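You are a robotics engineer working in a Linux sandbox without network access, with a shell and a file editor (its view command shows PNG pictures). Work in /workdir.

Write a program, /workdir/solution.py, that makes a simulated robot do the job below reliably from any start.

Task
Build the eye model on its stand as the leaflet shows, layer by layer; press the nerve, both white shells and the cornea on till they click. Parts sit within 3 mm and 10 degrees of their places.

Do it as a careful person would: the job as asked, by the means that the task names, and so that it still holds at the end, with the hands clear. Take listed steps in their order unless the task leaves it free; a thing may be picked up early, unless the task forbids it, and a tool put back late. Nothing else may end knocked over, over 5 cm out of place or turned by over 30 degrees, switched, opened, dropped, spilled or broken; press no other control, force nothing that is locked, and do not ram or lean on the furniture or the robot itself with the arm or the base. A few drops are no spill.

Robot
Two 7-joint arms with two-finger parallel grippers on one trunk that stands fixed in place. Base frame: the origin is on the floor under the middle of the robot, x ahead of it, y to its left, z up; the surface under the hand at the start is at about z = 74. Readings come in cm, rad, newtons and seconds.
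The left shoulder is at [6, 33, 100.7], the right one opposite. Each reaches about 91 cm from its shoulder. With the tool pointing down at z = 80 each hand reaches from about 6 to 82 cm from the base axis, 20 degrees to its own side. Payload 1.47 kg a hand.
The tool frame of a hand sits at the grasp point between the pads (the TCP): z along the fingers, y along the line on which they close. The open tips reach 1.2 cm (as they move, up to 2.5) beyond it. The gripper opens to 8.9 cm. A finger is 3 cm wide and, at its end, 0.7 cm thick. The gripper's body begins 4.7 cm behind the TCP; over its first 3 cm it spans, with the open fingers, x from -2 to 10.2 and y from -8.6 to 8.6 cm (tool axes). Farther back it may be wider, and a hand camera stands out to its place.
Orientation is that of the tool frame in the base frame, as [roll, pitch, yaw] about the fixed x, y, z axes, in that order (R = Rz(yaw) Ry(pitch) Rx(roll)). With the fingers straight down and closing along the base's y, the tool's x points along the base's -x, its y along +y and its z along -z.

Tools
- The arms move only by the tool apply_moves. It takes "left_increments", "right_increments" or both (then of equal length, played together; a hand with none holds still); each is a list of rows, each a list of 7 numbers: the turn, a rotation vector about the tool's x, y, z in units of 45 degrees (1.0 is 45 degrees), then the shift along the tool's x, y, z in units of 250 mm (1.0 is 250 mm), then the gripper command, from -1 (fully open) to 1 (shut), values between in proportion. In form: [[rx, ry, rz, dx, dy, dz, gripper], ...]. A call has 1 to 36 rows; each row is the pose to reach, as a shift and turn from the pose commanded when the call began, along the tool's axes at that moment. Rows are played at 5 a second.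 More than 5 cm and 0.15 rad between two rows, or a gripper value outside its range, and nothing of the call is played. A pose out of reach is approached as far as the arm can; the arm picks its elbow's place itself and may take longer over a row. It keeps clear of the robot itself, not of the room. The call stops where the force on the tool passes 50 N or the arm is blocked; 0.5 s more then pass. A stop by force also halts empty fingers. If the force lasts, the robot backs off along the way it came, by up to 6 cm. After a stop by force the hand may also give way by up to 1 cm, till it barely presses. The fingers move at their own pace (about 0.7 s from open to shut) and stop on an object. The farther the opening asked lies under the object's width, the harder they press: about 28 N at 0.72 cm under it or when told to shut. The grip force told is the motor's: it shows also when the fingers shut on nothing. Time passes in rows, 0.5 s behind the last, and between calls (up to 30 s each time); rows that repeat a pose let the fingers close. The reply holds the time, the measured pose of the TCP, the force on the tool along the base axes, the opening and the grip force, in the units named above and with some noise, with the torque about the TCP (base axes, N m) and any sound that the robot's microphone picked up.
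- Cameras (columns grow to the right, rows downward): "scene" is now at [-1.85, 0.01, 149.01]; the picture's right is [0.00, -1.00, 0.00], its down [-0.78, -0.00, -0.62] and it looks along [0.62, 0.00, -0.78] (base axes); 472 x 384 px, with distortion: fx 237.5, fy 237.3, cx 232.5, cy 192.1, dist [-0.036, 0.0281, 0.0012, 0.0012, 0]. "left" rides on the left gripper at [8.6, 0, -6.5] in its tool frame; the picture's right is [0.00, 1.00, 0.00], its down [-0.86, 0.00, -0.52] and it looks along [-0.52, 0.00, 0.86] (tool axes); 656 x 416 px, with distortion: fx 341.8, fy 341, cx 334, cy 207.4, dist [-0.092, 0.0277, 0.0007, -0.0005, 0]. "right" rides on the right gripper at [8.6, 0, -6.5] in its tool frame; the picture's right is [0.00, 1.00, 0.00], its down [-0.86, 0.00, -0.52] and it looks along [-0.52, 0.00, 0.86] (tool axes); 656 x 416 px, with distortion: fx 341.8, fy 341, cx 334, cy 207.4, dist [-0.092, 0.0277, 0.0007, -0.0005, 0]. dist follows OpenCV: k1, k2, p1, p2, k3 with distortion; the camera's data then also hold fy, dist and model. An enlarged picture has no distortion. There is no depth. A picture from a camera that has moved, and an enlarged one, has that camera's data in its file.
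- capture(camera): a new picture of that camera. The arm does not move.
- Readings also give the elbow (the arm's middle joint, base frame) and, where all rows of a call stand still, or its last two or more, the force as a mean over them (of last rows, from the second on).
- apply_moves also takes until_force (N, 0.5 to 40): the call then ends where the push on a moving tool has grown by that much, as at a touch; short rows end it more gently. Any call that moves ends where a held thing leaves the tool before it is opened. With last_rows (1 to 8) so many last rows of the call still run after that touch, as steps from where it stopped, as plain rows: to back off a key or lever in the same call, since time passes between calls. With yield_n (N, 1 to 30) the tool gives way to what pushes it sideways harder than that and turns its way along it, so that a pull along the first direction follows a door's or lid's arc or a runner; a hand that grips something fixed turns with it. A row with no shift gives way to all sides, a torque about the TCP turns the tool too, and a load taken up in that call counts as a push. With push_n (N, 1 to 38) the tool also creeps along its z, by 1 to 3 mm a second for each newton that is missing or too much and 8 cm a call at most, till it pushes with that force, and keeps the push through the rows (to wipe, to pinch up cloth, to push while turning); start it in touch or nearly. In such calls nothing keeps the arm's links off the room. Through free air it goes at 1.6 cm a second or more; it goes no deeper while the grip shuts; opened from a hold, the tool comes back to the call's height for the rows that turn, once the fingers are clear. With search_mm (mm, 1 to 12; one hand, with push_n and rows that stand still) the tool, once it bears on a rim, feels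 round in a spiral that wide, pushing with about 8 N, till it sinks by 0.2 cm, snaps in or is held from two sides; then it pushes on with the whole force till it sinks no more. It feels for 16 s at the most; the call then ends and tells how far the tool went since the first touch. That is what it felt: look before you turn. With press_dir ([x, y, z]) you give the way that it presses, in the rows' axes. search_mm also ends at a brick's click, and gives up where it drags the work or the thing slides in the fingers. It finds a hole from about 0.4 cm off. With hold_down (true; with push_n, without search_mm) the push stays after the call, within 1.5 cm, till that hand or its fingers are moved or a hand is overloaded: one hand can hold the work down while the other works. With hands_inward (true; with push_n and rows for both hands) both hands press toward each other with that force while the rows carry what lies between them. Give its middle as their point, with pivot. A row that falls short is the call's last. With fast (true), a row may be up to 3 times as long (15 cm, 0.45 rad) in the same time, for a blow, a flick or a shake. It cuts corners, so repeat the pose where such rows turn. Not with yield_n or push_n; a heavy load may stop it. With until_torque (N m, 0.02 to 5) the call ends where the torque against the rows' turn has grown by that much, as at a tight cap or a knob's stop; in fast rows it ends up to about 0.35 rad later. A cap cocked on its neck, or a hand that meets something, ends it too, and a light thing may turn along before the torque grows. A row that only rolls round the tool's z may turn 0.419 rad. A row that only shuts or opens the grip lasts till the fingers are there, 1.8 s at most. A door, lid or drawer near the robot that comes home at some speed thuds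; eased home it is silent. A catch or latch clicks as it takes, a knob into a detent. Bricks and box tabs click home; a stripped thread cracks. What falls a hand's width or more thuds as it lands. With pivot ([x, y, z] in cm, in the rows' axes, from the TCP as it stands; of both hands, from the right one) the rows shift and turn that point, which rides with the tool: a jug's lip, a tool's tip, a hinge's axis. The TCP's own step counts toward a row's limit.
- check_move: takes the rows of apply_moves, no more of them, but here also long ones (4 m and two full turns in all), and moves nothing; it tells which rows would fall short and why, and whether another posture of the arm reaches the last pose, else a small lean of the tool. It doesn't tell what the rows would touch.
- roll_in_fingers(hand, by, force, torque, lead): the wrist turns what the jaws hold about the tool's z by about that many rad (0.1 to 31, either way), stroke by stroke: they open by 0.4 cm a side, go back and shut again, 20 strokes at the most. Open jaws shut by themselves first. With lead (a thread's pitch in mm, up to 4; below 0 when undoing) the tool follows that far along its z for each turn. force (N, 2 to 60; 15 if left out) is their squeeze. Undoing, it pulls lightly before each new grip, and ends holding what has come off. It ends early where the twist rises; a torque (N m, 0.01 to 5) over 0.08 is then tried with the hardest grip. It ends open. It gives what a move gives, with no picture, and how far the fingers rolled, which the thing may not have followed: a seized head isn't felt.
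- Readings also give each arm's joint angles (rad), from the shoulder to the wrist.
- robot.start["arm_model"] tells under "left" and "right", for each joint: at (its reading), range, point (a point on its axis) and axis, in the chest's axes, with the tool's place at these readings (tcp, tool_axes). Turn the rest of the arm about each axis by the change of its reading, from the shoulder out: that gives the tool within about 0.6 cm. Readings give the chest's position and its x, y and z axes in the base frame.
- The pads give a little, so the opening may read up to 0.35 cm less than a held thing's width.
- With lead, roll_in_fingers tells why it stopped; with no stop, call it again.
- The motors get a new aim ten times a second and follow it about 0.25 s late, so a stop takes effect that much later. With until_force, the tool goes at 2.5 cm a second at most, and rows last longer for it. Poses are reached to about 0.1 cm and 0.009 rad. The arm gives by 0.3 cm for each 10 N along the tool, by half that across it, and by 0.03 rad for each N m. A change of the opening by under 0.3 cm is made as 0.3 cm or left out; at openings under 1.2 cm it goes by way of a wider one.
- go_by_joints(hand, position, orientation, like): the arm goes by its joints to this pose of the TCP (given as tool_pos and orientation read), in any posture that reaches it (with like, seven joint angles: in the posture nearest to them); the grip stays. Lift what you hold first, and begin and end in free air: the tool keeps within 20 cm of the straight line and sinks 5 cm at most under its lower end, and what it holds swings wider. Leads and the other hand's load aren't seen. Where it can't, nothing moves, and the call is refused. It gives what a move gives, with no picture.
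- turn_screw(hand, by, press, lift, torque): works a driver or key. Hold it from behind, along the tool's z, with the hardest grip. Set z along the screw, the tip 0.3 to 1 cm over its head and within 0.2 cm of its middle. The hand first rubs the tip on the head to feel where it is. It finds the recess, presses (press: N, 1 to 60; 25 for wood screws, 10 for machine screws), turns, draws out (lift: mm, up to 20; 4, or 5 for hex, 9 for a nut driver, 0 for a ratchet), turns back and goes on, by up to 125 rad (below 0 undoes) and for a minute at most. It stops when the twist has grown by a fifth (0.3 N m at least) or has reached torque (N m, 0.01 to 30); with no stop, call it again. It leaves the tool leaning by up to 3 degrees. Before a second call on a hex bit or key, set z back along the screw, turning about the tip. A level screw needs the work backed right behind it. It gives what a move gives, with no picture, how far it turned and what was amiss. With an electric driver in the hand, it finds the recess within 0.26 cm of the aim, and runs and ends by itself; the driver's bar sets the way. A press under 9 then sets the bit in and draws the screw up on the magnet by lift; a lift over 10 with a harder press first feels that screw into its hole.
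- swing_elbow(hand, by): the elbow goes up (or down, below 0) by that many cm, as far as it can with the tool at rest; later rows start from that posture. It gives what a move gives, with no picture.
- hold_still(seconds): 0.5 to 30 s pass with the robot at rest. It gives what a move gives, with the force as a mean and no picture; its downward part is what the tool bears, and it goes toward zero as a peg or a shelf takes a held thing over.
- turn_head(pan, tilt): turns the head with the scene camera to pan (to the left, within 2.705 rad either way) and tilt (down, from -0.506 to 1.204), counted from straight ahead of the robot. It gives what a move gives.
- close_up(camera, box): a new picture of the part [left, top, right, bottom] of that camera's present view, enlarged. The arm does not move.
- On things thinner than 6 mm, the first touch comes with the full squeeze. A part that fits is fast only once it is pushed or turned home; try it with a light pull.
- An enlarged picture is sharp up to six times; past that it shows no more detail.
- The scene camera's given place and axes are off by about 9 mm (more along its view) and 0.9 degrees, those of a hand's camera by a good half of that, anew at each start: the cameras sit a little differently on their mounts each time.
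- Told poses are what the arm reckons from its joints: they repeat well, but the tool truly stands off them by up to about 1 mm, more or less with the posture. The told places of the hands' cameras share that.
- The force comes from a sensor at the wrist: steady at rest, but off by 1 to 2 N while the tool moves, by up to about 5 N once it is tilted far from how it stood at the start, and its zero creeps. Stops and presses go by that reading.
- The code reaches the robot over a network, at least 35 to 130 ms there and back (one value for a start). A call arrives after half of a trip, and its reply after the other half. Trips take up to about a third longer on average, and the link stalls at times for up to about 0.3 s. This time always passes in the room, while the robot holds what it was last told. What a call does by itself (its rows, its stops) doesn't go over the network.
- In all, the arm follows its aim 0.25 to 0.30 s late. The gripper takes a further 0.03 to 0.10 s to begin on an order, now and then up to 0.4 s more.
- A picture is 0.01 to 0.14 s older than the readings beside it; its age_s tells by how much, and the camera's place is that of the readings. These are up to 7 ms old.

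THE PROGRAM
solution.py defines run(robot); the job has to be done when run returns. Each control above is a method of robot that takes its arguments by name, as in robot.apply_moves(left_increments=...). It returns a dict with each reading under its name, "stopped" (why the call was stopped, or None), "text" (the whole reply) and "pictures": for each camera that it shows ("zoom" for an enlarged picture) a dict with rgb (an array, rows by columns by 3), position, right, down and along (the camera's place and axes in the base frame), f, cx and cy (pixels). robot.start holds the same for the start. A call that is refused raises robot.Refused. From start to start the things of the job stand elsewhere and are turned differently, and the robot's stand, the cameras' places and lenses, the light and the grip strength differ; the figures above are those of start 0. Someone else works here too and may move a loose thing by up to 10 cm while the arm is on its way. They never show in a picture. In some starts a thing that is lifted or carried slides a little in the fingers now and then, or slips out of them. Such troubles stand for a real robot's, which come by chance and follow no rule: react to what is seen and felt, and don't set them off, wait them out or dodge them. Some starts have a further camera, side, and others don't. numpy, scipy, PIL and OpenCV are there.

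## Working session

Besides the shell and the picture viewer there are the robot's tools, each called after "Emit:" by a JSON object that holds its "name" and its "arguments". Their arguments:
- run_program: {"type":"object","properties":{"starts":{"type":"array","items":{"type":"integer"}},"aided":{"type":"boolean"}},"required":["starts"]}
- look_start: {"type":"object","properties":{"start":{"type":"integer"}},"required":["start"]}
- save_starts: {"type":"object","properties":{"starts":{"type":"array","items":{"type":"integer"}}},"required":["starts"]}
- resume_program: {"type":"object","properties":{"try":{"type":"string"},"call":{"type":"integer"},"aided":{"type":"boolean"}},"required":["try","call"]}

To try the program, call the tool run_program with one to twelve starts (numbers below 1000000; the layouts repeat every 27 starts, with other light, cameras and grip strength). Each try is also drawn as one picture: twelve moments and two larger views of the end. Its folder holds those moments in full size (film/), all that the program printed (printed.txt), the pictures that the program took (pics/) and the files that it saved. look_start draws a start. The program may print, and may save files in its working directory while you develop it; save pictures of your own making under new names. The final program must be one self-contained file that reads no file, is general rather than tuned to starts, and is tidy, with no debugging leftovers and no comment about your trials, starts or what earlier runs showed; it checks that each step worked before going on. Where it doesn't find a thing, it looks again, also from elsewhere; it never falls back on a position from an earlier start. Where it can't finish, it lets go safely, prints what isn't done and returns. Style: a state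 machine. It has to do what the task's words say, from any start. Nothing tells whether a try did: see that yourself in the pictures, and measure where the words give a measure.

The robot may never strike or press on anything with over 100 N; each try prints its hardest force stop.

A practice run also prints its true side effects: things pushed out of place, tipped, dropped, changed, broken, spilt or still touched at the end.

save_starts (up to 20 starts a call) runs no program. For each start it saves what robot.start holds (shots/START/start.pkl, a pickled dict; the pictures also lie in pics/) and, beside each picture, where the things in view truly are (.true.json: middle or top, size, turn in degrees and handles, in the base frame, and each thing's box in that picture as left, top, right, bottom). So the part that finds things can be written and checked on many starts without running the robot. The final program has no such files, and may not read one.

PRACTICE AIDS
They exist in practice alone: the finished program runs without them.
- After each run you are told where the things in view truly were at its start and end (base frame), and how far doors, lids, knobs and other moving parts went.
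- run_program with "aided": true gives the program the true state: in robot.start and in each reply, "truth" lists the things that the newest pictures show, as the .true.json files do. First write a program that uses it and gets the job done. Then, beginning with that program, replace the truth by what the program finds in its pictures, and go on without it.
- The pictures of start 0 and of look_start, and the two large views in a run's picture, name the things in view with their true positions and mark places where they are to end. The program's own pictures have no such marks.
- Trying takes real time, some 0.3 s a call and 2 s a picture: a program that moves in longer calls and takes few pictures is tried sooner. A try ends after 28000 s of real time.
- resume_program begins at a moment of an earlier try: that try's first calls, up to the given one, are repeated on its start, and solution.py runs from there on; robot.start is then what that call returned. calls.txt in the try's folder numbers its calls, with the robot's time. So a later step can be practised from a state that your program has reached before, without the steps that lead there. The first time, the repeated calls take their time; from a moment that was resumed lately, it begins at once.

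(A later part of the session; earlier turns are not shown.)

```bash
cd /workdir && cat src/32_fit.py src/34_survey.py
```

```text
# ---------------------------------------------------------------- measuring things in pictures

FINE = (0.25, 0.2, 0.15, 0.1, 0.08, 0.08)

# Edges of the wide-open fingers, as pairs of end points; the other finger is their mirror image.
FINGER_EDGES = np.array([
    [(-1.512, 4.46, -2.4), (-1.512, 4.46, 0.8)],
    [(-1.2, 4.53, 1.2), (1.1, 4.53, 1.2)],
    [(1.6, 5.14, -0.2), (1.6, 5.14, 0.9)],
    [(1.513, 4.75, 1.037), (1.513, 5.0, 1.037)],
    [(0.87, 5.77, -2.6), (0.87, 5.77, -1.0)]])


def finger_edges():
    points, tangents = [], []
    for start, end in np.concatenate([FINGER_EDGES, FINGER_EDGES * (1, -1, 1)]):
        count = int(norm(end - start) / 0.08)
        points.append(np.linspace(start, end, count))
        tangents.append(np.tile(unit(end - start), (count, 1)))
    return np.vstack(points), np.vstack(tangents)


def seen_edges(body, view, others):
    points, tangents, tinted = body.edges(view.eye, body.shape.spacing)
    seen = view.shows(points)
    for other in others:
        if norm(np.cross(other.centre - view.eye, unit(body.centre - view.eye))) < body.shape.reach + other.shape.reach:
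            seen &= ~other.hides(points, view.eye, 0.04)
    return points[seen], tangents[seen], tinted[seen]


def share_seen(body, view, others=()):
    """How much of the body's edges the picture shows past the fingers and the other bodies."""
    return len(seen_edges(body, view, others)[0]) / len(body.edges(view.eye, body.shape.spacing)[0])


def fit(body, views, others=(), reaches=FINE, slack=(1.0, 30.0)):
    """Moves the body till its edges lie on those of the pictures. The slack (cm, degrees) says how far
    the first guess may be off. The result tells how much of its edges was found (support, 0 to 1)."""
    guess, drifts = body, np.zeros((len(views), 3))
    unsure = [0.0001 * norm(view.eye - body.centre) ** 2 if len(views) > 1 else 1e-4 for view in views]
    prior = 1 / np.repeat([slack[0], np.radians(slack[1]), *unsure], 3) ** 2
    for reach in reaches:
        normal = np.diag(prior)
        wish = prior * np.concatenate([guess.centre - body.centre, np.cross(body.axis, guess.axis), -drifts.ravel()])
        found = []
        for k, view in enumerate(views):
            points, tangents, tinted = seen_edges(body, view, others)
            if len(points) < 8:
                continue
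            across, miss, clearness = view.find_edges(points + drifts[k], tangents, tinted, reach)
            noise = max(0.02, 0.4 * view.pixel_at(body.centre))
            slopes = np.zeros((len(points), len(prior)))
            slopes[:, :6] = np.hstack([across, np.cross(points - body.centre, across)])
            slopes[:, 6 + 3 * k:9 + 3 * k] = across
            weighted = slopes.T * clearness / (1 + (miss / max(reach / 4, noise)) ** 2) / (2 * noise) ** 2
            normal += weighted @ slopes
            wish += weighted @ miss
            found.append(clearness * np.exp(-0.5 * (miss / (1.5 * noise)) ** 2))
        step = np.linalg.solve(normal, wish)
        body = Body(body.name, body.centre + step[:3], rotation(step[3:6]) @ body.axis)
        drifts += step[6:].reshape(-1, 3)
    found = np.concatenate(found or [[0.0]])
    body.support, body.merit = float(found.mean()), float((found - 0.3).sum())
    return body


def share_in_view(body, view):
    return float(view.shows(facing_grid(view, body.centre, 0.7 * body.shape.reach, 0.35 * body.shape.reach)[0]).mean())


def facing_grid(view, centre, half, cell):
    """A square of points round the centre that faces the camera, and its two axes."""
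    axes = frame_on(unit(view.eye - centre))[:, :2].T
    steps = np.arange(-round(half / cell), round(half / cell) + 1) * cell
    return centre + grid(steps, steps) @ axes, axes


class Patch:
    """A piece of a picture round a point, turned to face the camera, in which a shape is searched."""

    TURNS = 24

    def __init__(self, view, name, near, leeway):
        shape = SHAPES[name]
        self.name, self.near, self.eye, self.templates = name, near, view.eye, {}
        self.towards, self.cell = unit(view.eye - near), 0.045 + shape.radius / 70
        points, self.axes = facing_grid(view, near, shape.reach * 1.25 + leeway + 0.2, self.cell)
        image = cv2.resize(view.sample(cv2.resize(points, None, fx=2, fy=2)), points.shape[:2], interpolation=cv2.INTER_AREA)
        maps = np.where(view.shows(points), self._edge_maps(np.log(image), name in GLASS) - 0.3, 0)
        self.span, self.middle = int(leeway / self.cell), len(points) // 2
        self.windows = np.lib.stride_tricks.sliding_window_view(maps.astype(np.float32), (2 * self.span + 1,) * 2, axis=(1, 2))

    def _edge_maps(self, image, with_tint):
        """For each direction, how near each pixel is to an edge across it; then the same for tint that ends there."""
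        rows, columns = np.gradient(cv2.GaussianBlur(image, (0, 0), 0.7), axis=(0, 1))
        turns = np.arange(self.TURNS) * 2 * np.pi / self.TURNS
        slopes = [(rows * np.cos(a) + columns * np.sin(a), columns * np.cos(a) - rows * np.sin(a)) for a in turns]
        rises = [np.linalg.norm(across, axis=2) - 1.3 * np.linalg.norm(along, axis=2)
                 for across, along in slopes[:self.TURNS // 2]] * 2
        if with_tint:
            rises += [-across @ GLASS_TINT - 1.3 * np.abs(along @ GLASS_TINT) for across, along in slopes]
        rises = np.maximum(rises, 0).astype(np.float32) ** 2
        return np.array([cv2.GaussianBlur(rise / (rise + 0.04 ** 2), (0, 0), 0.7) for rise in rises])

    def _template(self, polar):
        if polar not in self.templates:
            axis = self.towards * np.cos(np.radians(polar)) + self.axes[0] * np.sin(np.radians(polar))
            points, tangents, tinted = Body(self.name, self.near, axis).edges(self.eye, 2.5 * self.cell)
            nearness = norm(self.eye - self.near) / ((self.eye - points) @ self.towards)
            self.templates[polar] = ((points - self.near) @ self.axes.T @ (1, 1j) * nearness / self.cell,
                                     np.angle(np.cross(tangents, points - self.eye) @ self.axes.T @ (1, 1j)), tinted)
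        return self.templates[polar]

    def match(self, axis):
        """The best score of the shape with this axis, and a point on the ray through its middle."""
        spots, normals, tinted = self._template(3 * round(angle(axis, self.towards) / 3))
        spin = np.angle(self.axes @ axis @ (1, 1j))
        spots = spots * np.exp(1j * spin) + (self.middle - self.span + 0.5) * (1 + 1j)
        kinds = np.round((normals + spin) * self.TURNS / (2 * np.pi)).astype(int) % self.TURNS + self.TURNS * tinted
        score = self.windows[kinds, spots.real.astype(int), spots.imag.astype(int)].sum(0)
        best = np.unravel_index(score.argmax(), score.shape)
        return score[best], self.near + (np.array(best) - self.span) * self.cell @ self.axes


def directions_near(axis, degrees, step=9.0):
    axes, found = frame_on(axis), []
    for polar in np.radians(np.arange(0, degrees + 0.1, step)):
        spins = np.linspace(0, 2 * np.pi, int(360 / step * np.sin(polar)) + 2)[:-1]
        found += [axes @ vec(np.sin(polar) * np.cos(a), np.sin(polar) * np.sin(a), np.cos(polar)) for a in spins]
    return found


def search(guess, views, leeway, degrees, others=()):
    """The pose that explains the pictures best, among all shifts and tilts round the guess."""
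    views = [view for view in views if share_in_view(guess, view) > (0.35 if len(views) > 1 else 0.05)]
    patches = [Patch(view, guess.name, guess.centre, leeway) for view in views]

    def ranked(axes):
        results = []
        for axis in axes:
            normal, wish, total = np.eye(3) * 0.005, guess.centre * 0.005, 0
            for patch in patches:
                score, point = patch.match(axis)
                ray = unit(point - patch.eye)
                off_ray = np.eye(3) - np.outer(ray, ray)
                normal, wish, total = normal + off_ray, wish + off_ray @ point, total + score
            results.append((total, Body(guess.name, np.linalg.solve(normal, wish), axis)))
        return [body for _, body in sorted(results, key=lambda result: -result[0])]

    def best_fit(starts):
        fits = [fit(body, views, others, (0.15, 0.15, 0.12, 0.1, 0.08), (0.4, 8 if degrees else 0.1)) for body in starts]
        return max(fits, key=lambda body: body.merit - abs(body.merit) * angle(body.axis, guess.axis) / (4 * degrees + 9))

    tilted = []
    for body in ranked(directions_near(guess.axis, min(degrees, 90) if guess.name in REVERSIBLE else degrees)):
        apart = all(angle(body.axis, other.axis) > 14 for other in tilted)
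        turned_over = body.tilt() > 140 and all(other.tilt() <= 140 for other in tilted)
        if degrees and (len(tilted) < 3 and apart or turned_over):
            tilted.append(body)
    best = best_fit([guess, *ranked([guess.axis]), *(ranked(directions_near(body.axis, 6, 3))[0] for body in tilted)])
    if 0.3 < best.support < 0.75:  # it may have settled on neighbouring edges
        best = best_fit(best.placed(Pose(0.17 * way)) for way in (0 * X, X, Y, -X, -Y))
    if best.name in REVERSIBLE and best.axis @ guess.axis < 0:
        best.axis = -best.axis
    if best.name == "vitreous" and all((view.eye - best.centre) @ best.axis < 2 for view in views):
        # With its flat top out of sight it is a plain ball: either it lies on that top, or it is held as before.
        best = turned(best, -UP if degrees == 180 else guess.axis, views, others)
    return best


def glint(body, view):
    """How much the brightest small spot near the body's middle stands out."""
    points = facing_grid(view, body.centre, 0.9, 0.03)[0]
    spots = cv2.morphologyEx(np.log(view.sample(points)).mean(2), cv2.MORPH_TOPHAT, np.ones((11, 11)))
    return spots[np.linalg.norm(points - body.centre, axis=2) < 0.6].max()


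def turned(body, axis, views, others=()):
    """A glass part with this axis instead, and with about the same outline."""
    return fit(Body(body.name, body.centre + GLASS[body.name] * (body.axis - axis), axis), views, others, slack=(0.4, 1))


def right_way_up(body, views, others):
    """Glass parts have much the same outline either way up. But from close by only the upright
    vitreous body shows the rim of its flat top, and only the cornea's dome mirrors the lamps."""
    if body.name == "vitreous":
        ball = turned(body, -UP, views, others)
        return ball if ball.support > body.support + 0.08 else body
    if body.name == "cornea" and abs(body.axis[2]) > 0.9:
        dome_up = max(glint(body, view) for view in views) > 0.13
        return body if dome_up == (body.axis[2] > 0) else turned(body, -body.axis, views, others)
    return body


def calibrate(camera, finger_views, body=None, body_views=(), reaches=FINE):
    """Finds the camera's mount from the fingers and from a body that stood still for several views."""
    fingers = finger_edges()
    prior = 1 / np.concatenate([[0.6] * 3, [0.015] * 3, [1.0] * 3, [0.005] * 3, [0.012] * 3 * len(body_views)]) ** 2
    for reach in reaches:
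        normal, wish = np.diag(prior), np.zeros(len(prior))
        wish[:6] = prior[:6] * np.concatenate([CAMERA.at - camera.mount.at, rotvec(CAMERA.axes @ camera.mount.axes.T)])
        for k, view in enumerate([*body_views, *finger_views]):
            on_body = k < len(body_views)
            points, tangents = seen_edges(body, view, ())[:2] if on_body else (view.tool @ fingers[0], fingers[1] @ view.tool.axes.T)
            if len(points) < 8:
                continue
            across, miss, clearness = view.find_edges(points, tangents, False, reach)
            slopes = np.zeros((len(points), len(prior)))
            slopes[:, :6] = -np.hstack([across @ view.tool.axes, np.cross(points - view.eye, across) @ view.tool.axes])
            if on_body:
                slopes[:, 6:12] = np.hstack([across, np.cross(points - body.centre, across)])
                slopes[:, 12 + 3 * k:15 + 3 * k] = across
            weighted = slopes.T * clearness ** 2 / (1 + (miss / max(reach / 5, 0.015)) ** 2) / 0.03 ** 2
            normal += weighted @ slopes
            wish += weighted @ miss
        step = np.linalg.solve(normal, wish)
        camera.mount = Pose(camera.mount.at + step[:3], rotation(step[3:6]) @ camera.mount.axes)
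        if body_views:
            body = Body(body.name, body.centre + step[6:9], body.axis)
    return body


def calibrate_roughly(camera, views):
    """Tries all small shifts of the camera for the one that puts the fingers on edges of the pictures."""
    points, tangents = finger_edges()
    across = unit(np.cross(tangents, points - CAMERA.at)) * 0.06
    camera.mount = CAMERA
    for cell in (0.12, 0.04):
        steps = np.arange(-12, 13) * cell if cell > 0.1 else np.arange(-3, 4) * cell
        shifts = grid(steps, steps, steps * 1.2).reshape(-1, 3) @ CAMERA.axes.T
        spots, score = points[::4] - shifts[:, None], 0
        for view in views:
            rise = np.log(view.sample(view.tool @ (spots + across[::4])) / view.sample(view.tool @ (spots - across[::4]))).mean(2)
            score = score + np.tanh(2 * np.abs(rise)).sum(1)
        camera.mount = camera.mount.shifted(shifts[score.argmax()])
    calibrate(camera, views, reaches=(0.2, 0.15, 0.12, 0.1))


# ---------------------------------------------------------------- finding things on the table

CELL = 0.25
MAP = grid(np.arange(25, 100, CELL), np.arange(-65, 65, CELL))

# Ranges of log(red / green), log(green / blue) and log brightness, each relative to the bare table.
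WHITE, CLEAR = ((-0.09, 0.18), (-0.07, 0.14), (-0.2, 9)), ((-0.28, 0.01), (-0.19, 0.04), (-0.35, 9))
COLOURS = {
    "stand": ((-0.1, 0.15), (-0.2, 0.1), (-9, -0.7)),
    "nerve": ((-0.05, 0.33), (0.45, 9), (-1.2, 9)),
    "back shell": WHITE,
    "choroid": ((0.25, 9), (-0.15, 0.2), (-9, -0.65)),
    "retina": ((0.35, 9), (0.28, 9), (-1.6, 9)),
    "vitreous": CLEAR,
    "lens": ((-0.08, 0.22), (-0.06, 0.45), (0.1, 9)),
    "ring": ((0.25, 9), (-0.3, 0.1), (-0.9, 9)),
    "iris": ((-9, -0.2), (-9, -0.12), (-1.5, 9)),
    "front shell": WHITE,
    "cornea": CLEAR,
    "board": ((-0.12, 0.1), (-0.16, 0.05), (-9, -0.32)),
}

BOARD = vec(9.5, 8.5, 0.8)  # half length, half width, thickness
# What stands on the left and on the right board: place, outer radius, inner radius and height.
FIXTURES = (
    ((4.9, 4.2, 0.4, 0, 0.6), (-4.75, 4.2, 1.05, 0, 0.8), (-6.2, -4.5, 0.88, 0.5, 1.1), (-1.0, -4.5, 0.8, 0, 0.8),
     (4.95, -4.5, 1.97, 1.65, 0.25)),
    ((5.5, 4.5, 1.87, 1.55, 0.25), (-0.55, 4.5, 1.74, 1.4, 0.25), (-6.2, 4.5, 0.5, 0, 0.8), (-5.5, -4.5, 1.64, 1.35, 0.25)))


def map_points(z):
    return np.dstack([MAP, np.full(MAP.shape[:2], z)])


def map_index(points):
    index = np.round((points[..., :2] - MAP[0, 0]) / CELL).astype(int)
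    return tuple(np.moveaxis(np.clip(index, 0, np.array(MAP.shape[:2]) - 1), -1, 0))


def disc(radius):
    return cv2.getStructuringElement(cv2.MORPH_ELLIPSE, (2 * int(radius / CELL) + 1,) * 2)


def inside(area):
    """How far each place of the map lies within the area."""
    return CELL * cv2.distanceTransform(area.astype(np.uint8), cv2.DIST_L2, 5)


def distances(point):
    return np.linalg.norm(MAP - point[:2], axis=2)


def table_colour(views, table):
    """The log colour of the near part of the table, most of which is bare."""
    points, near = map_points(table), (MAP[..., 0] < 65) & (np.abs(MAP[..., 1]) < 40)
    return np.median(np.log(np.vstack([view.sample(points)[view.shows(points) & near] for view in views])), 0)


def hues(view, points):
    colour = np.log(view.sample(points)) - view.camera.white
    return colour @ np.array([[1, 0, 1 / 3], [-1, 1, 1 / 3], [0, -1, 1 / 3]])


def from_above(view, z):
    """The map as the view shows it if all lay at height z: its hues, where it is covered, and where it is bare
    table. That is what is smooth and can be flooded from the near side without crossing an edge."""
    z = round(z, 1)
    if z not in view.maps:
        points = map_points(z)
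        covered = view.shows(points, 0.25) & (np.linalg.norm(points - view.eye, axis=2) < 2.2 * (view.eye[2] - z))
        hue = cv2.GaussianBlur(hues(view, points).astype(np.float32), (0, 0), 0.6)
        slope = np.linalg.norm(np.stack(np.gradient(hue, axis=(0, 1))), axis=(0, 3))
        smooth = covered & (slope < 0.045) & (np.abs(hue[..., :2]).max(2) < 0.13) & (hue[..., 2] > -0.6)
        count, labels, stats, _ = cv2.connectedComponentsWithStats(
            cv2.morphologyEx(smooth.astype(np.uint8), cv2.MORPH_OPEN, disc(0.5)), connectivity=4)
        near = np.unique(labels[MAP[..., 0] < view.eye[0] + 6])
        table = [k for k in near if k and stats[k, 4] * CELL ** 2 > 30 and hue[labels == k, 2].mean() > -0.35]
        view.maps[z] = hue, covered, np.isin(labels, table)
    return view.maps[z]


def likeness(name, hue):
    low, high = np.array(COLOURS[name], np.float32).T
    return np.clip(0.5 + np.minimum(hue - low, high - hue) / (0.06, 0.06, 0.25), 0, 1).prod(-1)


def colour_map(name, views, z):
    """For each place of the map, the share of the views covering it that show this colour; and where any covers it."""
    maps = [from_above(view, z) for view in views]
    count = sum(covered.astype(np.float32) for _, covered, _ in maps)
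    total = sum(likeness(name, hue) * (covered & ~bare) for hue, covered, bare in maps)
    return (total / np.maximum(count, 1)).astype(np.float32), count > 0


def candidates(name, views, table, likely=1.0):
    """Places where a blot has the colour and the size of the part, best first."""
    shape, z = SHAPES[name], table + (1.2 if name == "stand" else 2.0)
    alike = colour_map(name, views, z)[0]
    radius = max(shape.radius, 1.2)
    inner, outer = (cv2.filter2D(alike, -1, disc(r).astype(np.float32)) for r in (radius, shape.reach + 2))
    score = inner / disc(radius).sum() - (outer - inner) / (disc(shape.reach + 2).sum() - disc(radius).sum())
    score *= likely
    found = []
    while len(found) < 7 and score.max() > 0.12:
        place = MAP[np.unravel_index(score.argmax(), score.shape)]
        found.append(vec(*place, z))
        score[distances(place) < shape.reach + 1] = 0
    return found


def fit_board(pose, views):
    """Moves the board till its outline lies on edges of the pictures."""
    for reach in (1.5, 1.2, 0.9, 0.6, 0.4, 0.3):
        normal, wish = np.diag([1.0, 1.0, 100.0]), np.zeros(3)
        for view, (k, sign) in itertools.product(views, itertools.product((0, 1), (1, -1))):
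            out, along = sign * pose.axes[:, k], pose.axes[:, 1 - k]
            middle = pose.at + out * BOARD[k]
            middle -= UP * BOARD[2] * ((view.eye - middle) @ out > 0)
            points = middle + np.linspace(-0.9, 0.9, 21)[:, None] * along * BOARD[1 - k]
            points = points[view.shows(points, 0.3)]
            if len(points):
                across, miss, clearness = view.find_edges(points, np.tile(along, (len(points), 1)), False, reach)
                slopes = np.column_stack([across[:, :2], np.cross(points - pose.at, across)[:, 2]])
                weighted = slopes.T * clearness / (1 + (3 * miss / reach) ** 2) / 0.3 ** 2
                normal, wish = normal + weighted @ slopes, wish + weighted @ miss
        step = np.linalg.solve(normal, wish)
        pose = Pose(pose.at + level(step), rotation(UP * step[2]) @ pose.axes)
    return pose


def find_boards(views, table, foot):
    """The dark boards on either side of the stand's foot, each as its pose and its fixtures."""
    dark, covered = colour_map("board", views, table + 0.6)
    steps = grid(*[np.arange(-56, 57) * CELL] * 2)
    yaws, scores = np.arange(-42, 43, 3), []
    for yaw in yaws:
        out = (np.abs(steps @ turn(UP, yaw)[:2, :2]) - BOARD[:2]).max(2)
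        band = -np.sign(out) * np.clip(1.5 - np.abs(out), 0, 1)
        scores.append(cv2.filter2D((dark - 0.5) * covered, -1, (band / np.abs(band).sum()).astype(np.float32)))
    scores, boards = np.array(scores), []
    while len(boards) < 2 and scores.max() > 0.15:
        k, *index = np.unravel_index(scores.argmax(), scores.shape)
        place = vec(*MAP[tuple(index)], table + BOARD[2])
        scores[:, distances(place) < 16] = 0
        boards.append((fit_board(Pose(place, turn(UP, yaws[k])), views), FIXTURES[int(place[1] < foot[1])]))
    return boards


def heights_of_the_rest(bare, from_kit):
    """How high things are taken to be where the map shows neither table nor kit, as two maps. What hides all
    behind it, as the leaflet does, rises steeply. What has table behind it is low, or a shadow if next to the kit."""
    known = cv2.morphologyEx((bare | (from_kit < 1)).astype(np.uint8), cv2.MORPH_CLOSE, disc(1.5)) > 0
    last = np.where(known, MAP[..., 0], 0).max(0).astype(np.float32)
    last = np.maximum(cv2.morphologyEx(last[None], cv2.MORPH_CLOSE, np.ones((1, int(10 / CELL) | 1)))[0], 50)
    tall, low = MAP[..., 0] > last, ~known & (from_kit > 3.5) & (MAP[..., 0] > 42)
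    return np.minimum(2.75 * inside(tall), 27), np.minimum(2.75 * inside(low), 7.5)
```

```bash
cd /workdir && cat src/36_scene.py src/40_hand.py
```

```text
# ---------------------------------------------------------------- what is where

class Part:
    """How a part is handled. Its bottom ends at seat over the table, centred on the guide. The pads pinch it
    at height pinch and reach past that by one of the bites. It may be let go as high as drop over its seat.
    It is pressed down at height press_at, with the fingers press_opening apart. Let go on the table,
    it rights itself from tilts of up to safe_tilt."""

    def __init__(self, name, guide, seat, pinch, bites, drop, press_at, press_opening, safe_tilt, clicks=False):
        self.name, self.guide, self.seat, self.pinch, self.bites, self.drop = name, guide, seat, pinch, bites, drop
        self.press_at, self.press_opening, self.safe_tilt, self.clicks = press_at, press_opening, safe_tilt, clicks
        self.shape = SHAPES[name]
        self.width = 2 * self.shape.radius


PARTS = (
    Part("nerve", "stand", 1.36, 3.2, (0.75, 0.55, 0.4), 0.0, 4.61, 0.0, 0, clicks=True),
    Part("back shell", "nerve", 5.38, 3.35, (1.0, 0.6), 0.0, 1.33, 0.0, 102, clicks=True),
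    Part("choroid", "back shell", 6.44, 2.5, (0.35,), 0.6, 2.7, 4.3, 106),
    Part("retina", "back shell", 6.74, 2.45, (0.35,), 0.6, 2.7, 3.7, 106),
    Part("vitreous", "back shell", 7.01, 1.85, (0.25,), 1.1, 2.75, 2.2, 112),
    Part("lens", "back shell", 9.51, 0.5, (0.25,), 0.3, 0.93, 0.0, 72),
    Part("ring", "lens", 9.8, 0.6, (0.4, 0.25), 0.2, 0.9, 2.5, 72),
    Part("iris", "ring", 10.5, 0.25, (0.2,), 0.4, 0.4, 0.0, 72),
    Part("front shell", "back shell", 8.78, 0.3, (0.15,), 0.1, 2.63, 2.0, 62, clicks=True),
    Part("cornea", "front shell", 11.09, 0.55, (0.2,), 0.1, 1.36, 0.0, 72, clicks=True),
)
NERVE = PARTS[0]
SHAPES.update({f"model {count}": Stack([("stand", 0)] + [(part.name, part.seat) for part in PARTS[:count]])
               for count in range(len(PARTS) + 1)})
# Parts of a clear colour are looked for first, so that the white and the glassy ones aren't mistaken for them.
PLAINEST_FIRST = ("nerve", "choroid", "retina", "iris", "ring", "front shell", "back shell", "vitreous", "lens", "cornea")


class Scene:
    """The table, the boards, the stand with what is built on it, the loose parts, and the height of all else."""

    def __init__(self):
        self.table, self.foot, self.done = 74.0, None, 0
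        self.boards, self.loose, self.doubts = [], {}, []
        self.heights = np.zeros(MAP.shape[:2])
        self.bare = self.in_front = np.zeros(MAP.shape[:2], bool)

    def on_stand(self, name, height=0.0):
        return Body(name, self.foot + UP * (height + SHAPES[name].height / 2))

    def seat(self, part):
        return self.on_stand(part.name, part.seat)

    def guide(self, part):
        return next(body for body in self.built() if body.name == part.guide)

    def model(self):
        return self.on_stand(f"model {self.done}")

    def built(self):
        return [] if self.foot is None else [self.on_stand("stand"), *map(self.seat, PARTS[:self.done])]

    def others(self, name=None):
        return [body for body in (*self.built(), *self.loose.values()) if body.name != name]

    def is_on_model(self, body):
        return norm(level(body.centre - self.foot)) < 2.5

    def room(self, points, without=None):
        """How far the nearest of the points is from anything but the part named."""
        height = self.heights[map_index(points)]
        over = points[:, 2] - self.table - height
        room = np.where(height > 0, over / 2, over).min()
        for pose, fixtures in self.boards:
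            local = pose.inverse() @ points[points[:, 2] < self.table + 5]
            if len(local):
                out = np.abs(local[:, :2]) - BOARD[:2]
                room = min(room, np.maximum(out.max(1), local[:, 2]).min())
                for x, y, outer, inner, top in fixtures:
                    r = np.hypot(local[:, 0] - x, local[:, 1] - y)
                    room = min(room, np.maximum(np.maximum(r - outer, inner - r) - 0.2, local[:, 2] - top).min())
        for body in ([] if self.foot is None else [self.model()]) + list(self.loose.values()):
            near = points[((points - body.centre) ** 2).sum(1) < (body.shape.reach + 3) ** 2]
            if len(near) and body.name != without:
                room = min(room, body.distance(near).min())
        return float(min(room, 3.0))

    def chart(self, views):
        """Maps the bare table and the height of what is neither table nor kit."""
        bare = np.any([from_above(view, self.table)[2] for view in views], 0)
        points = map_points(self.table)
        gaps = [(np.abs((pose.inverse() @ points)[..., :2]) - BOARD[:2]).max(2) for pose, _ in self.boards]
        from_kit = np.min(gaps + [distances(body.centre) - body.shape.reach for body in self.others()], 0)
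        tall, low = heights_of_the_rest(bare, from_kit)
        self.heights, self.in_front = np.maximum(tall, low), tall < 3
        self.bare = bare & (from_kit > 0) & (np.abs(MAP[..., 1]) < 40)

    def shun(self, body, leeway):
        """Marks all places as taken to which the body may have been moved."""
        near = distances(body.centre) < body.shape.radius + leeway
        self.heights, self.bare = np.maximum(self.heights, near * body.shape.height), self.bare & ~near

    def find_model(self, views):
        """Looks for the stand all over the table; tells whether it was found."""
        name, best = f"model {self.done}", 0.45
        for place in candidates("stand", views, self.table):
            found = search(Body(name, level(place) + UP * (self.table + SHAPES[name].height / 2)), views, 2.0, 0)
            log('model', found.centre, found.support)  #dev
            if found.support > best and abs(found.lowest() - self.table) < 2.5:
                best, self.foot = found.support, found.at_height(0)
            if best > 0.6:
                break
        return best > 0.45

    def track_model(self, views, others=()):
        """Brings the model's place up to date; tells whether it is still about there."""
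        found = search(self.model(), views, 1.0, 0, others)
        log('track', found.centre - self.model().centre, found.support)  #dev
        if found.support > 0.4:
            self.foot = found.at_height(0)
        return found.support > 0.4

    def credit(self, body, views):
        """How much speaks for a fitted part, from 0 to 1: its edges, how fully it is seen, its colour,
        its being upright, and its not reaching into the table or the model."""
        shown, shares = [0.0], []
        for view in views:
            shown.append(share_seen(body, view, [] if self.is_on_model(body) else [self.model()]))
            if shown[-1] > 0.55:
                points = facing_grid(view, body.centre, 0.7 * body.shape.radius, 0.1)[0]
                shares.append(likeness(body.name, cv2.blur(hues(view, points), (3, 3))).mean())
        outside = np.clip(1.8 + body.lowest() - self.table, 0, 1) * (self.model().distance(body.surface()) > -0.45).mean() ** 3
        return body.support * min(max(shown) / 0.8, 1) * min(2 * np.mean(shares or [0]), 1) * (1 - body.tilt() / 600) * outside

    def find_parts(self, views, names):
        """Looks for the parts all over the table. A far place counts for less, as does one that has proved wrong.
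        The boards' thicker pegs look like the lens."""
        pegs = [Body("lens", pose @ vec(x, y, 0)) for pose, fixtures in self.boards for x, y, radius, _, _ in fixtures if 0.7 < radius < 1.2]
        self.loose, likely = {}, self.in_front * np.clip(1.7 - distances(self.foot) / 50, 0.4, 1)
        for name in sorted(names, key=PLAINEST_FIRST.index):
            places = candidates(name, views, self.table, likely)
            if self.done < len(PARTS) and name == PARTS[self.done].name:
                places.append(self.seat(PARTS[self.done]).centre)
            best = 0.25
            for place in places:
                body = search(Body(name, place), views, 1.2 + SHAPES[name].radius / 2.2, 180)
                if name == "vitreous" and body.lowest() < self.table - 0.7:
                    body = max(body, turned(body, -UP, views), key=lambda one: self.credit(one, views))
                away = norm(level(body.centre - self.foot))
                taken = away > 1 and any(norm(level(other.centre - body.centre)) < 0.8 * max(other.shape.radius, body.shape.radius)
                                         for other in self.others("stand") if other.name != name)
                doubts = sum(doubt.name == name and norm(doubt.centre - body.centre) < 1.5 for doubt in self.doubts + pegs)
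                worth = self.credit(body, views) * 0.7 ** doubts * min(1.2 - away / 150, 1)
                if worth > best and not taken:
                    best, self.loose[name] = worth, body
                if best > 0.7:
                    break
            log('found', name, best, name in self.loose and error(self.loose[name]))  #dev


# ---------------------------------------------------------------- the hands

FINGERS_DOWN = np.diag([-1.0, 1.0, -1.0])
TIDY_POSTURE = [0.1, -0.3, 0.0, 2.2, 0.0, 1.2, -2.6]


def tool_axes(yaw, lean=0.0):
    """Fingers down with the camera towards the robot, turned by yaw; a lean lowers the camera."""
    return turn(UP, yaw) @ FINGERS_DOWN @ turn(Y, -lean)


class Slipped(Exception):
    """What a hand held has left its fingers."""


class Stuck(Exception):
    """An arm has met something, or finds no way on from where it is."""


class Link:
    """The robot's controls. It keeps the newest readings, and whether a click was heard."""

    def __init__(self, robot):
        self.robot, self.readings, self.clicked = robot, robot.start, False

    def call(self, control, **arguments):
        reply = getattr(self.robot, control)(**arguments)
        self.clicked |= any(word in str(reply.get("heard")) for word in ("snap", "click"))
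        if "left_tool_pos" in reply:
            self.readings = reply
        return reply


class Hand:
    """One arm. Poses are those of the fingers, as the hand's camera reports them. What it holds is in its own frame."""

    def __init__(self, link, side):
        self.link, self.side, self.sign = link, side, 1 if side == "left" else -1
        self.start = link.robot.start
        self.shoulder = vec(*self.start["chest position"]) + self.start["arm_model"][side]["point"][0]
        self.camera, self.offset, self.asked, self.held, self.stopped = Camera(), Pose(), WIDEST, None, None

    def _read(self, name):
        return self.link.readings[f"{self.side}_{name}"]

    @property
    def told(self):
        return Pose(self._read("tool_pos"), Rotation.from_euler("xyz", self._read("orientation")).as_matrix())

    @property
    def pose(self):
        return self.told @ self.offset

    @property
    def opening(self):
        return self._read("opening")

    @property
    def force(self):
        return vec(*self._read("ft_force"))

    @property
    def joints(self):
        return self._read("joint angles")

    def _view(self, picture, held=None):
        view = View(picture, self.camera, self.opening, held)
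        self.offset = self.told.inverse() @ view.tool
        return view

    def look(self):
        return self._view(self.link.call("capture", camera=self.side)["pictures"][self.side], self.held)

    def outlook(self, pose):
        """The camera's field of view in that pose."""
        view = View(self.start["pictures"][self.side], self.camera, self.opening)
        view.tool = pose
        return view

    def zoom(self, body, margin):
        """An enlarged picture of the body and of what lies round it."""
        wide = self.outlook(self.pose)
        across = frame_on(unit(body.centre - wide.eye))[:, :2].T * (body.shape.reach + margin)
        middle = wide.project(body.centre)
        half = max(np.linalg.norm(wide.project(body.centre + np.vstack([across, -across])) - middle, axis=1).max(), 20)
        middle = np.clip(middle, 0, wide.size)
        box = np.concatenate([np.maximum(middle - half, 0), np.minimum(middle + half, wide.size)])
        return self._view(self.link.call("close_up", camera=self.side, box=box.tolist())["pictures"]["zoom"])

    def winding(self, pose):
        """How far the wrist is rolled from its stop (0 to 360 degrees), and the tool's lean as a rotation vector."""
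        lean = swing(-UP, pose.axes[:, 2])
        yaw = heading(-lean.T @ pose.axes[:, 0])
        return self.sign * (yaw - self._bearing(pose.at, lean)) % 360, rotvec(lean)

    def spare_reach(self, pose):
        """How much farther the wrist could go from the shoulder."""
        along = pose.axes[:, 2]
        arm = pose.at - 24.68 * along - self.shoulder
        return 64.87 - np.hypot(arm @ along, norm(np.cross(arm, along)) - 7.6)

    def wrist_bend(self, pose):
        """How far the tool is bent down from the line of the forearm, as a sine. Near 0 the wrist flips over."""
        arm = pose.at - 24.68 * pose.axes[:, 2] - self.shoulder
        out = unit(level(arm))
        arm -= 7.6 * square_to(out, pose.axes[:, 2])
        length = np.clip(norm(arm), 6, 65)
        pitch = np.arccos((length ** 2 + 314) / (70.2 * length)) - np.arctan2(arm[2], arm @ out) + 0.22
        return -pose.axes[:, 2] @ (out * np.sin(pitch) + UP * np.cos(pitch))

    def _bearing(self, at, lean):
        return heading(at + 25 * lean[:, 2] - self.shoulder)

    def path(self, goals, step, degrees):
        """Poses through the goals. The wrist rolls the way round that stays off its stop."""
        at, (wound, lean) = self.pose.at, self.winding(self.pose)
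        wound += 360 * round((180 + np.degrees(self.joints[6]) - wound) / 360)
        poses = []
        for goal in goals:
            goal_wound, goal_lean = self.winding(goal)
            if abs(goal_wound - wound) > 335:
                goal_wound -= np.copysign(360, goal_wound - wound)
            start_yaw = self._bearing(at, rotation(lean)) + self.sign * wound
            goal_yaw = self._bearing(goal.at, rotation(goal_lean)) + self.sign * goal_wound
            swept = abs(goal_yaw - start_yaw) + np.degrees(norm(goal_lean - lean))
            count = int(max(norm(goal.at - at) / step, swept / degrees)) + 1
            for k in np.arange(1, count + 1) / count:
                axes = rotation(lean + k * (goal_lean - lean)) @ tool_axes(start_yaw + k * (goal_yaw - start_yaw))
                poses.append(Pose(at + k * (goal.at - at), axes))
            at, wound, lean = goal.at, goal_wound, goal_lean
        return poses

    def _rows(self, poses, openings=None):
        rows, turned, from_here = [], np.zeros(3), self.pose.inverse()
        for pose, opening in zip(poses, openings or [self.asked] * len(poses)):
            step = from_here @ pose
            short = rotvec(step.axes)
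            turned = min((short, short - 2 * np.pi * unit(short)), key=lambda way: norm(way - turned))
            grip = float(np.clip(1 - 2 * opening / WIDEST, -1, 1))
            rows.append([*(turned / (np.pi / 4)).tolist(), *(step.at / 25).tolist(), grip])
        return {self.side + "_increments": rows}

    def _move(self, control, **arguments):
        self.stopped = self.link.call(control, **arguments)["stopped"]
        if self.held and ("left the tool" in str(self.stopped) or self.opening < 2 * self.held.shape.radius - 0.65):
            raise Slipped
        return not self.stopped

    def _play(self, poses, openings=None, **options):
        return self._move("apply_moves", **self._rows(poses, openings), **options)

    def reaches(self, *goals):
        reply = self.link.call("check_move", **self._rows(self.path(goals, 30, 40)))
        return not any("fall short" in key for key in reply)

    def is_at(self, goal):
        return norm(self.pose.at - goal.at) < 0.4 and norm(rotvec(self.pose.axes.T @ goal.axes)) < 0.04

    def go(self, *goals, step=4.0, **options):
        """Moves through the goals; tells whether the last one was reached."""
        poses = self.path(goals, step, 8.0)
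        while poses:
            if not self._play(poses[:22], **options):
                return False
            poses = poses[22:]
            if poses and norm(poses[0].at - self.pose.at) > step + 0.6:
                return False
        return self.is_at(goals[-1])

    def withdraw(self, goal):
        """Leaves a place where the hand may have been pressing, so that one move may not be enough."""
        return any(self.go(goal, step=1.5) for _ in range(3))

    def go_by_joints(self, goal):
        try:
            return self._move("go_by_joints", hand=self.side, position=goal.at.tolist(), like=TIDY_POSTURE,
                              orientation=Rotation.from_matrix(goal.axes).as_euler("xyz").tolist())
        except self.link.robot.Refused:
            return self.go(goal)

    def set_fingers(self, opening):
        """Opens or shuts the fingers gently."""
        self.asked = float(np.clip(opening, 0, WIDEST))
        count = int(np.clip(abs(self.asked - self.opening) / 0.32, 1, 8))
        openings = np.linspace(self.opening, self.asked, count + 1)[1:].tolist() + [self.asked]
        self._play([self.pose] * len(openings), openings)

    def bear_down(self, force, rest, depth):
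        """Pushes down harder and harder, up to that force, a click or that depth, then eases off again.
        Rest is the force read in free air. The hand gives way to what pushes it sideways."""
        give, inward, was_clicked = 0.03, unit(level(self.shoulder - self.pose.at)), self.link.clicked
        floor, self.stopped = self.pose.at[2] - depth, None
        for aim in (force, 1.0):
            for _ in range(14):
                felt, height = self.force - rest, self.pose.at[2]
                missing = aim - felt[2]
                over = height < floor or self.link.clicked != was_clicked or self.stopped
                if (missing < 0.8 or over) if aim == force else missing > -1.5:
                    break
                down = give * min(missing, max((52 - felt[2]) / 5, 2))
                step = 0.015 * level(felt) + down * (0.25 * inward - UP)
                self._play([self.pose.shifted(step * k) for k in (1 / 3, 2 / 3, 1)])
                gained = (self.force - rest - felt)[2]
                if abs(gained) > 1.5:
                    give = np.clip((down + self.pose.at[2] - height) / gained, 0.025, min(0.085, 1.7 * give))
                log(' bear', self.force - rest, self.pose.at, give * 100, self.link.clicked, self.stopped)  #dev

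    def meets_a_hold(self, rest):
        """Lifts what is held a little; tells whether it pulls back, and then lowers the hand again."""
        start = self.pose
        for _ in range(8):
            self._play([self.pose.shifted(UP * 0.1)] * 2)
            log(' pull', self.force - rest, self.pose.at - start.at)  #dev
            if (rest - self.force)[2] > 3.5:
                self.bear_down(0.9, rest, 0.3)
                return True
        return False

    def feel_for_hole(self):
        """Feels round with a light push till what the hand holds sinks in."""
        self._play([self.pose] * 4, push_n=10, search_mm=4, press_dir=(-UP @ self.pose.axes).tolist())
```

```bash
cd /workdir && cat src/50_plan.py; cat exp/logger.py exp/devrun.py
```

```text
# ---------------------------------------------------------------- planning

STEEPEST = 57.0  # degrees that the tool may lean from straight down to take or to fit a part
RELAY_COST = 25.0  # the cost of putting a part down to take it anew
HOPELESS = 170.0  # grasps that cost more aren't tried


@functools.lru_cache(None)
def finger_points(opening, margin=0.0):
    """Points on the fingers in the tool frame; a margin makes them wider and thicker, but no longer."""
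    x, out, behind = grid(np.linspace(-1, 1, 9), (0, 0.5, 1), (0, 0.5, 1.2, 2.2, 3.2, 4.2, 5.2)).reshape(-1, 3).T
    finger = np.column_stack([x * (PAD + margin), opening / 2 + out * (finger_thickness(behind) + margin), tip_depth(opening) - behind])
    return np.vstack([finger, finger * (1, -1, 1)])


@functools.lru_cache(None)
def body_points(opening):
    """Points on the rest of the hand, which is taken as three boxes: its body, its camera and its wrist."""
    span, faces = max(opening / 2 + 4.2, 6.0), []
    for low, high in (((-2, -span, -11), (2, span, -4.7)), ((2, -3, -10), (10.2, 3, -4.7)), ((-4.4, -4.4, -30), (4.4, 4.4, -11))):
        points = grid(*[np.linspace(a, b, int((b - a) / 1.8) + 2) for a, b in zip(low, high)]).reshape(-1, 3)
        faces.append(points[((points == low) | (points == high)).any(1)])
    return np.vstack(faces)


def hand_room(scene, pose, opening):
    """The room round the hand; its body counts as a centimetre thicker than it is."""
    opening = round(opening, 1)
    return min(scene.room(pose @ finger_points(opening)), scene.room(pose @ body_points(opening)) - 1.0)


def crowding(room, enough=0.8):
    """A cost that grows as the room round the hand shrinks, and steeply once there is none."""
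    return 10 * max(enough - room, 0) + 300 * max(0.1 - room, 0)


def body_crowding(scene, pose, opening):
    return crowding(scene.room(pose @ body_points(round(opening, 1))) - 0.5, 1.3)


def strain(hand, pose):
    """A cost for how near the pose is to what the arm can't do."""
    wound, lean = hand.winding(pose)
    spare = hand.spare_reach(pose)
    if spare < 0.6 or not 12 < wound < 348:
        return np.inf
    return (2 * max(3 - spare, 0) + 100 * max(0.35 - hand.wrist_bend(pose), 0) + 0.02 * abs(wound - 45) + 0.2 * max(25 - wound, 0)
            + 0.08 * np.degrees(norm(lean)))


def cheapest_first(options, extra_cost, limit=70.0):
    """Gives (cost, option) in order of the whole cost. The dear extra cost is worked out only where it can matter."""
    heap = [(cost, k, False) for k, (cost, _) in enumerate(options) if cost < limit]
    heapq.heapify(heap)
    while heap and heap[0][0] < limit:
        cost, k, whole = heapq.heappop(heap)
        if whole:
            yield cost, options[k][1]
        else:
            heapq.heappush(heap, (cost + extra_cost(options[k][1]), k, True))


def approach(pose):
    """The way out of a grasp: upward, between the pads."""
    return square_to(UP, pose.axes[:, 1])


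def raised(hand, pose, by):
    """The pose lifted, and drawn in towards the shoulder where the arm would be too short."""
    lifted = pose.shifted(approach(pose) * by)
    return lifted.shifted(unit(level(hand.shoulder - pose.at)) * 1.2 * max(0.8 - hand.spare_reach(lifted), 0))


def lookouts(scene, hand, body, apart_from):
    """Poses, with their costs, from which the hand's camera sees the body, away from the given eyes."""
    options, distance = [], 17 + body.shape.reach
    for yaw, lean in itertools.product(range(0, 360, 15), (0, 12, 24)):
        axes = tool_axes(yaw, lean)
        pose = Pose(body.centre - axes @ (CAMERA @ (UP * distance)), axes)
        if all(norm(pose @ CAMERA.at - eye) > 0.42 * distance for eye in apart_from):
            options.append((strain(hand, pose), pose))

    def extra_cost(pose):
        hidden = 0 if scene.is_on_model(body) else 1 - share_seen(body, hand.outlook(pose), scene.others(body.name))
        return crowding(hand_room(scene, pose, WIDEST), 2.0) + 30 * max(hidden - 0.1, 0)

    return cheapest_first(options, extra_cost)


def placements(scene, hand, part, held):
    """Poses of the hand, with their costs, that bring what it holds into its seat."""
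    tilted, options = swing(FINGERS_DOWN @ held.axis, UP) @ FINGERS_DOWN, []
    for yaw in range(0, 360, 10) if angle(held.axis, -UP) < STEEPEST else ():
        axes = turn(UP, yaw) @ tilted
        pose = Pose(scene.seat(part).centre - axes @ held.centre, axes)
        options.append((strain(hand, pose) + strain(hand, pose.shifted(UP * 3)) / 4, pose))

    def extra_cost(pose):
        height = release_height(scene, part, pose)
        return 8 * height + 150 * max(height - part.drop - 0.1, 0) + body_crowding(scene, pose, part.width)

    return cheapest_first(options, extra_cost)


def release_height(scene, part, pose):
    """How far over the pose the fingers can open without touching anything."""
    fingers = np.vstack([finger_points(round(part.width + gap, 1)) for gap in (-0.2, 0.5)])
    height = 0.0
    while height < 3:
        missing = 0.05 - scene.room(pose @ fingers + UP * height, part.name)
        if missing <= 0.005:
            break
        height += max(missing, 0.03)
    return height


def viewpoint(scene, hand, part, goal):
    """A pose little over the goal from which the camera sees the model past the held part."""
    def shown(pose):
        view, held = hand.outlook(pose), [pose @ hand.held]
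        return min(share_seen(scene.guide(part), view, held), share_seen(scene.model(), view, held), 0.55)

    back = -unit(level(goal.axes[:, 0]))
    poses = [raised(hand, goal.shifted(back * aside), up) for up, aside in ((3.5, 0), (6, 0), (8, 0), (4, 5), (4, 8))]
    return max(poses, key=shown)


def free_places(scene, hand, part):
    """A few places on the bare table, with their costs, where the part can be put down."""
    free = scene.bare.copy()
    for body in scene.others(part.name):
        free &= distances(body.centre) > body.shape.reach
    costs = (5 * np.maximum(part.shape.reach + 4 - inside(free), 0) + 0.3 * np.abs(distances(hand.shoulder) - 50)
             + 0.15 * distances(hand.pose.at))
    places = []
    for _ in range(4):
        place = vec(*MAP[np.unravel_index(costs.argmin(), costs.shape)], scene.table)
        places.append((costs.min(), place))
        costs[distances(place) < 9] = np.inf
    return places


def unrest(part, tilt):
    """The cost of leaving a part on the table at this tilt. The nerve can only lie."""
    if part is NERVE:
        return 0.5 * abs(tilt - 90)
    return 0.2 * tilt if tilt < part.safe_tilt else 80 + 0.1 * (180 - tilt)


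@functools.lru_cache(None)
def hand_depth(lean, width):
    """How high over the table the TCP has to stay at this lean."""
    heights = tool_axes(0, lean)[2]
    return max(0.1 - (finger_points(round(width + 0.3, 1)) @ heights).min(), 0.8 - (body_points(width) @ heights).min())


def lettings(part, held):
    """For each lean of the tool over the table: the cost of letting the part go there, and the TCP's height."""
    for lean in range(-80, 55, 5):
        body = Pose(axes=tool_axes(0, lean)) @ held
        height = max(hand_depth(lean, part.width), -body.lowest())
        yield unrest(part, body.tilt()) + 5 * (height + body.lowest()), lean, height


def put_downs(scene, hand, part):
    """Poses, with their costs, in which to let the held part go on the table so that it can be taken better."""
    options, best = [], sorted(lettings(part, hand.held))[:10]
    for (far, place), (cost, lean, height), yaw in itertools.product(free_places(scene, hand, part), best, range(0, 360, 15)):
        axes = tool_axes(yaw, lean)
        pose = Pose(place + UP * height - level(axes @ hand.held.centre), axes)
        options.append((far + cost + strain(hand, pose), pose))

    def extra_cost(pose):
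        cost = crowding(scene.room(pose @ finger_points(round(part.width + 0.6, 1))) + 0.1, 0) + body_crowding(scene, pose, part.width) / 4
        if part is NERVE:
            body = pose @ hand.held
            next_grasp = Pose(body.at_height(part.pinch) + UP * 2.5, tool_axes(heading(body.axis), -50))
            cost += 3 * min(strain(hand, next_grasp) + body_crowding(scene, next_grasp, part.width), 20)
        return cost

    return cheapest_first(options, extra_cost, 200.0)


def holds(part):
    """Ways to hold a part: the tool's lean from its axis, the height pinched, the bite, and a cost."""
    for lean in range(-180, 180, 5):
        if abs(lean) < STEEPEST:
            for bite in part.bites:
                yield lean, part.pinch, bite, (0.15 * abs(lean) if part is not NERVE else 0) + 10 * (part.bites[0] - bite)
        else:
            for bite in (0.55, 0.4, 0.2):
                yield lean, part.shape.waist, bite, 12 * (0.55 - bite)


def grasps(scene, hand, part, body):
    """Ways to take the part, as a cost, the hand's pose and its opening, best first. Where the part can't go
    straight onto the model, the cost includes putting it down and taking it anew."""
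    options, onward, width = [], {}, round(part.width, 1)
    spins = frame_on(body.axis, UP if 3 < body.tilt() < 177 else X)
    for spin, (lean, pinch, bite, cost) in itertools.product(range(0, 360, 15), holds(part)):
        axes = spins @ tool_axes(spin, lean)
        if angle(axes[:, 2], -UP) > STEEPEST or abs(axes[2, 1]) > 0.5:
            continue
        for x in {0.0, round(-np.clip(2 * axes[2, 0], -1.1, 1.1), 1)}:
            pose = Pose(body.at_height(pinch) - axes @ vec(x, 0, tip_depth(part.width) - bite), axes)
            relayed = RELAY_COST * (abs(lean) > STEEPEST)
            options.append((cost + relayed + strain(hand, pose) + abs(x) + 8 * abs(axes[2, 1]), pose))

    def widest(pose):
        """The cost of the best opening to come down with, and that opening."""
        costs = []
        for gap in (1.4, 0.7):
            thin, thick = (scene.room(pose @ finger_points(round(width + gap, 1), margin), part.name) for margin in (0, 0.4))
            costs.append((crowding(thin, 0) + 15 * max(min(thin, 0.1) - thick, 0) + 4 * (1.4 - gap), width + gap))
        return min(costs)

    def extra_cost(pose):
        cost = crowding(scene.room(pose @ finger_points(width), part.name), 0) + body_crowding(scene, pose, width + 1.4)
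        if cost > 100:
            return np.inf
        held = pose.inverse() @ body
        key = (*np.round(held.centre, 2), *np.round(held.axis, 2))
        if key not in onward:
            direct = next(placements(scene, hand, part, held), (np.inf,))[0]
            relayed = RELAY_COST * (angle(held.axis, -UP) < STEEPEST)
            onward[key] = direct if direct < relayed else relayed + min(lettings(part, held))[0]
        return cost + widest(pose)[0] + onward[key]

    for cost, pose in cheapest_first(options, extra_cost, HOPELESS):
        yield cost, pose, widest(pose)[1]


def grasp_cost(scene, hand, part):
    return next(grasps(scene, hand, part, scene.loose[part.name]), (HOPELESS,))[0]


def blocker(scene, hand, part, cost):
    """The nearest loose part, if this one would be much easier to take without its neighbours."""
    def gap(other):
        return norm(scene.loose[other.name].centre - scene.loose[part.name].centre) - other.shape.radius - part.shape.reach

    near = [other for other in PARTS if other is not part and other.name in scene.loose and gap(other) < 3]
    if cost < 2 * RELAY_COST or not near:
        return None
    cleared = copy.copy(scene)
    cleared.loose = {name: body for name, body in scene.loose.items() if all(name != other.name for other in near)}
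    return min(near, key=gap) if grasp_cost(cleared, hand, part) < cost - RELAY_COST else None


def pressings(scene, hand, part):
    """Poses, with their costs, in which the fingertips lie on the part in its seat."""
    top, options = scene.seat(part).at_height(part.press_at), []
    for yaw, lean in itertools.product(range(0, 360, 15), (0, 5, 10, 15)):
        axes = tool_axes(yaw, lean)
        pose = Pose(top - axes[:, 2] * tip_depth(part.press_opening), axes)
        options.append((strain(hand, pose) + strain(hand, pose.shifted(UP * 3)) / 4 + 2 * lean, pose))
    return cheapest_first(options, lambda pose: body_crowding(scene, pose, part.press_opening))


def routes(scene, hand, goal):
    """Ways to the goal that keep the hand, and what it holds, clear of everything."""
    opening, load = max(hand.opening, hand.asked), hand.held and hand.held.surface()

    def room(pose):
        free = hand_room(scene, pose, opening)
        return min(free, scene.room(pose @ load) + 0.5) if hand.held else free

    def waypoint(pose, height, inward):
        pose = pose.shifted(UP * max(scene.table + height - pose.at[2], 0) + unit(level(hand.shoulder - pose.at)) * inward)
        return raised(hand, pose, 0)

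    enough = min(1.6, room(hand.pose) - 0.15, room(goal) - 0.15)
    ways = [[goal]]
    for inward, height in itertools.product((0, 8, 16), (8, 12, 17, 23, 30)):
        first, last = waypoint(hand.pose, height, inward), waypoint(goal, height, inward)
        ways += [[last, goal], [first, goal], [first, last, goal]]
    for way in ways:
        if all(hand.spare_reach(pose) > 0.1 and room(pose) >= enough for pose in hand.path(way, 2.0, 10.0)):
            yield way


import pickle, time
np.set_printoptions(suppress=True, linewidth=200, precision=2)
class Logger:
    """dev only: records calls and pictures"""
    def __init__(s, robot):
        s.r=robot; s.start=robot.start; s.Refused=robot.Refused; s.tag=''; s.f=open('log.pkl','wb'); s.n=0; s.read={k:v for k,v in robot.start.items() if k not in('pictures','text')}
        pickle.dump(dict(call='start',reply=robot.start),s.f); s.truth={}; s.note(robot.start)
    def note(s,r):
        for t in r.get('truth') or []: s.truth[NAMES.get(t['name'],t['name'])]=t
    def state(s):
        j=s.job; S=j.scene; b=lambda b:b and (b.name,b.centre,b.axis)
        return dict(foot=S.foot,done=S.done,table=S.table,loose=[b(x) for x in S.loose.values()],boards=[(p.at,p.axes,f) for p,f in S.boards],side=j.hand.side,
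            **{h.side:((h.camera.mount.at,h.camera.mount.axes),h.camera.white,b(h.held),(h.offset.at,h.offset.axes)) for h in j.hands})
    def __getattr__(s,name):
        def call(**kw):
            r=getattr(s.r,name)(**kw); s.n+=1; s.note(r)
            if 'left_tool_pos' in r: s.read={k:v for k,v in r.items() if k not in('pictures','text')}
            pickle.dump(dict(state=s.state(),call=name,n=s.n,kw=kw,reply=dict(r),tag=s.tag,read=s.read),s.f); s.f.flush()
            return r
        return call
NAMES={'model stand':'stand','choroid cup':'choroid','retina cup':'retina','vitreous body':'vitreous','model lens':'lens','ciliary ring':'ring','iris disc':'iris','optic nerve':'nerve','back sclera shell':'back shell','front sclera shell':'front shell','cornea':'cornea'}



ROBOT=None
def log(*a):
    def f(x):
        if isinstance(x,(float,np.floating)): return '%.2f'%x
        if isinstance(x,(list,np.ndarray)): return '['+' '.join('%.2f'%v for v in x)+']'
        return str(x)
    line='%.0f #%d '%(ROBOT.read['time'],ROBOT.n)+' '.join(map(f,a))
    open('dev.txt','a').write(line+'\n')
def error(body):
    t=ROBOT.truth.get(body.name)
    return 'at [%.1f %.1f %.1f] t%.0f '%(*body.centre,body.tilt())+('err [%.2f %.2f %.2f] tilt %s'%(*(body.centre-t['centre']),t['tilt']) if t else '')
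PATIENCE=8
def run(robot):
    global ROBOT
    ROBOT=robot=Logger(robot)
    robot.job=Job(robot)
    try: robot.job.run()
    except Exception:
        import traceback; print(traceback.format_exc()[-700:]); log(traceback.format_exc())
```

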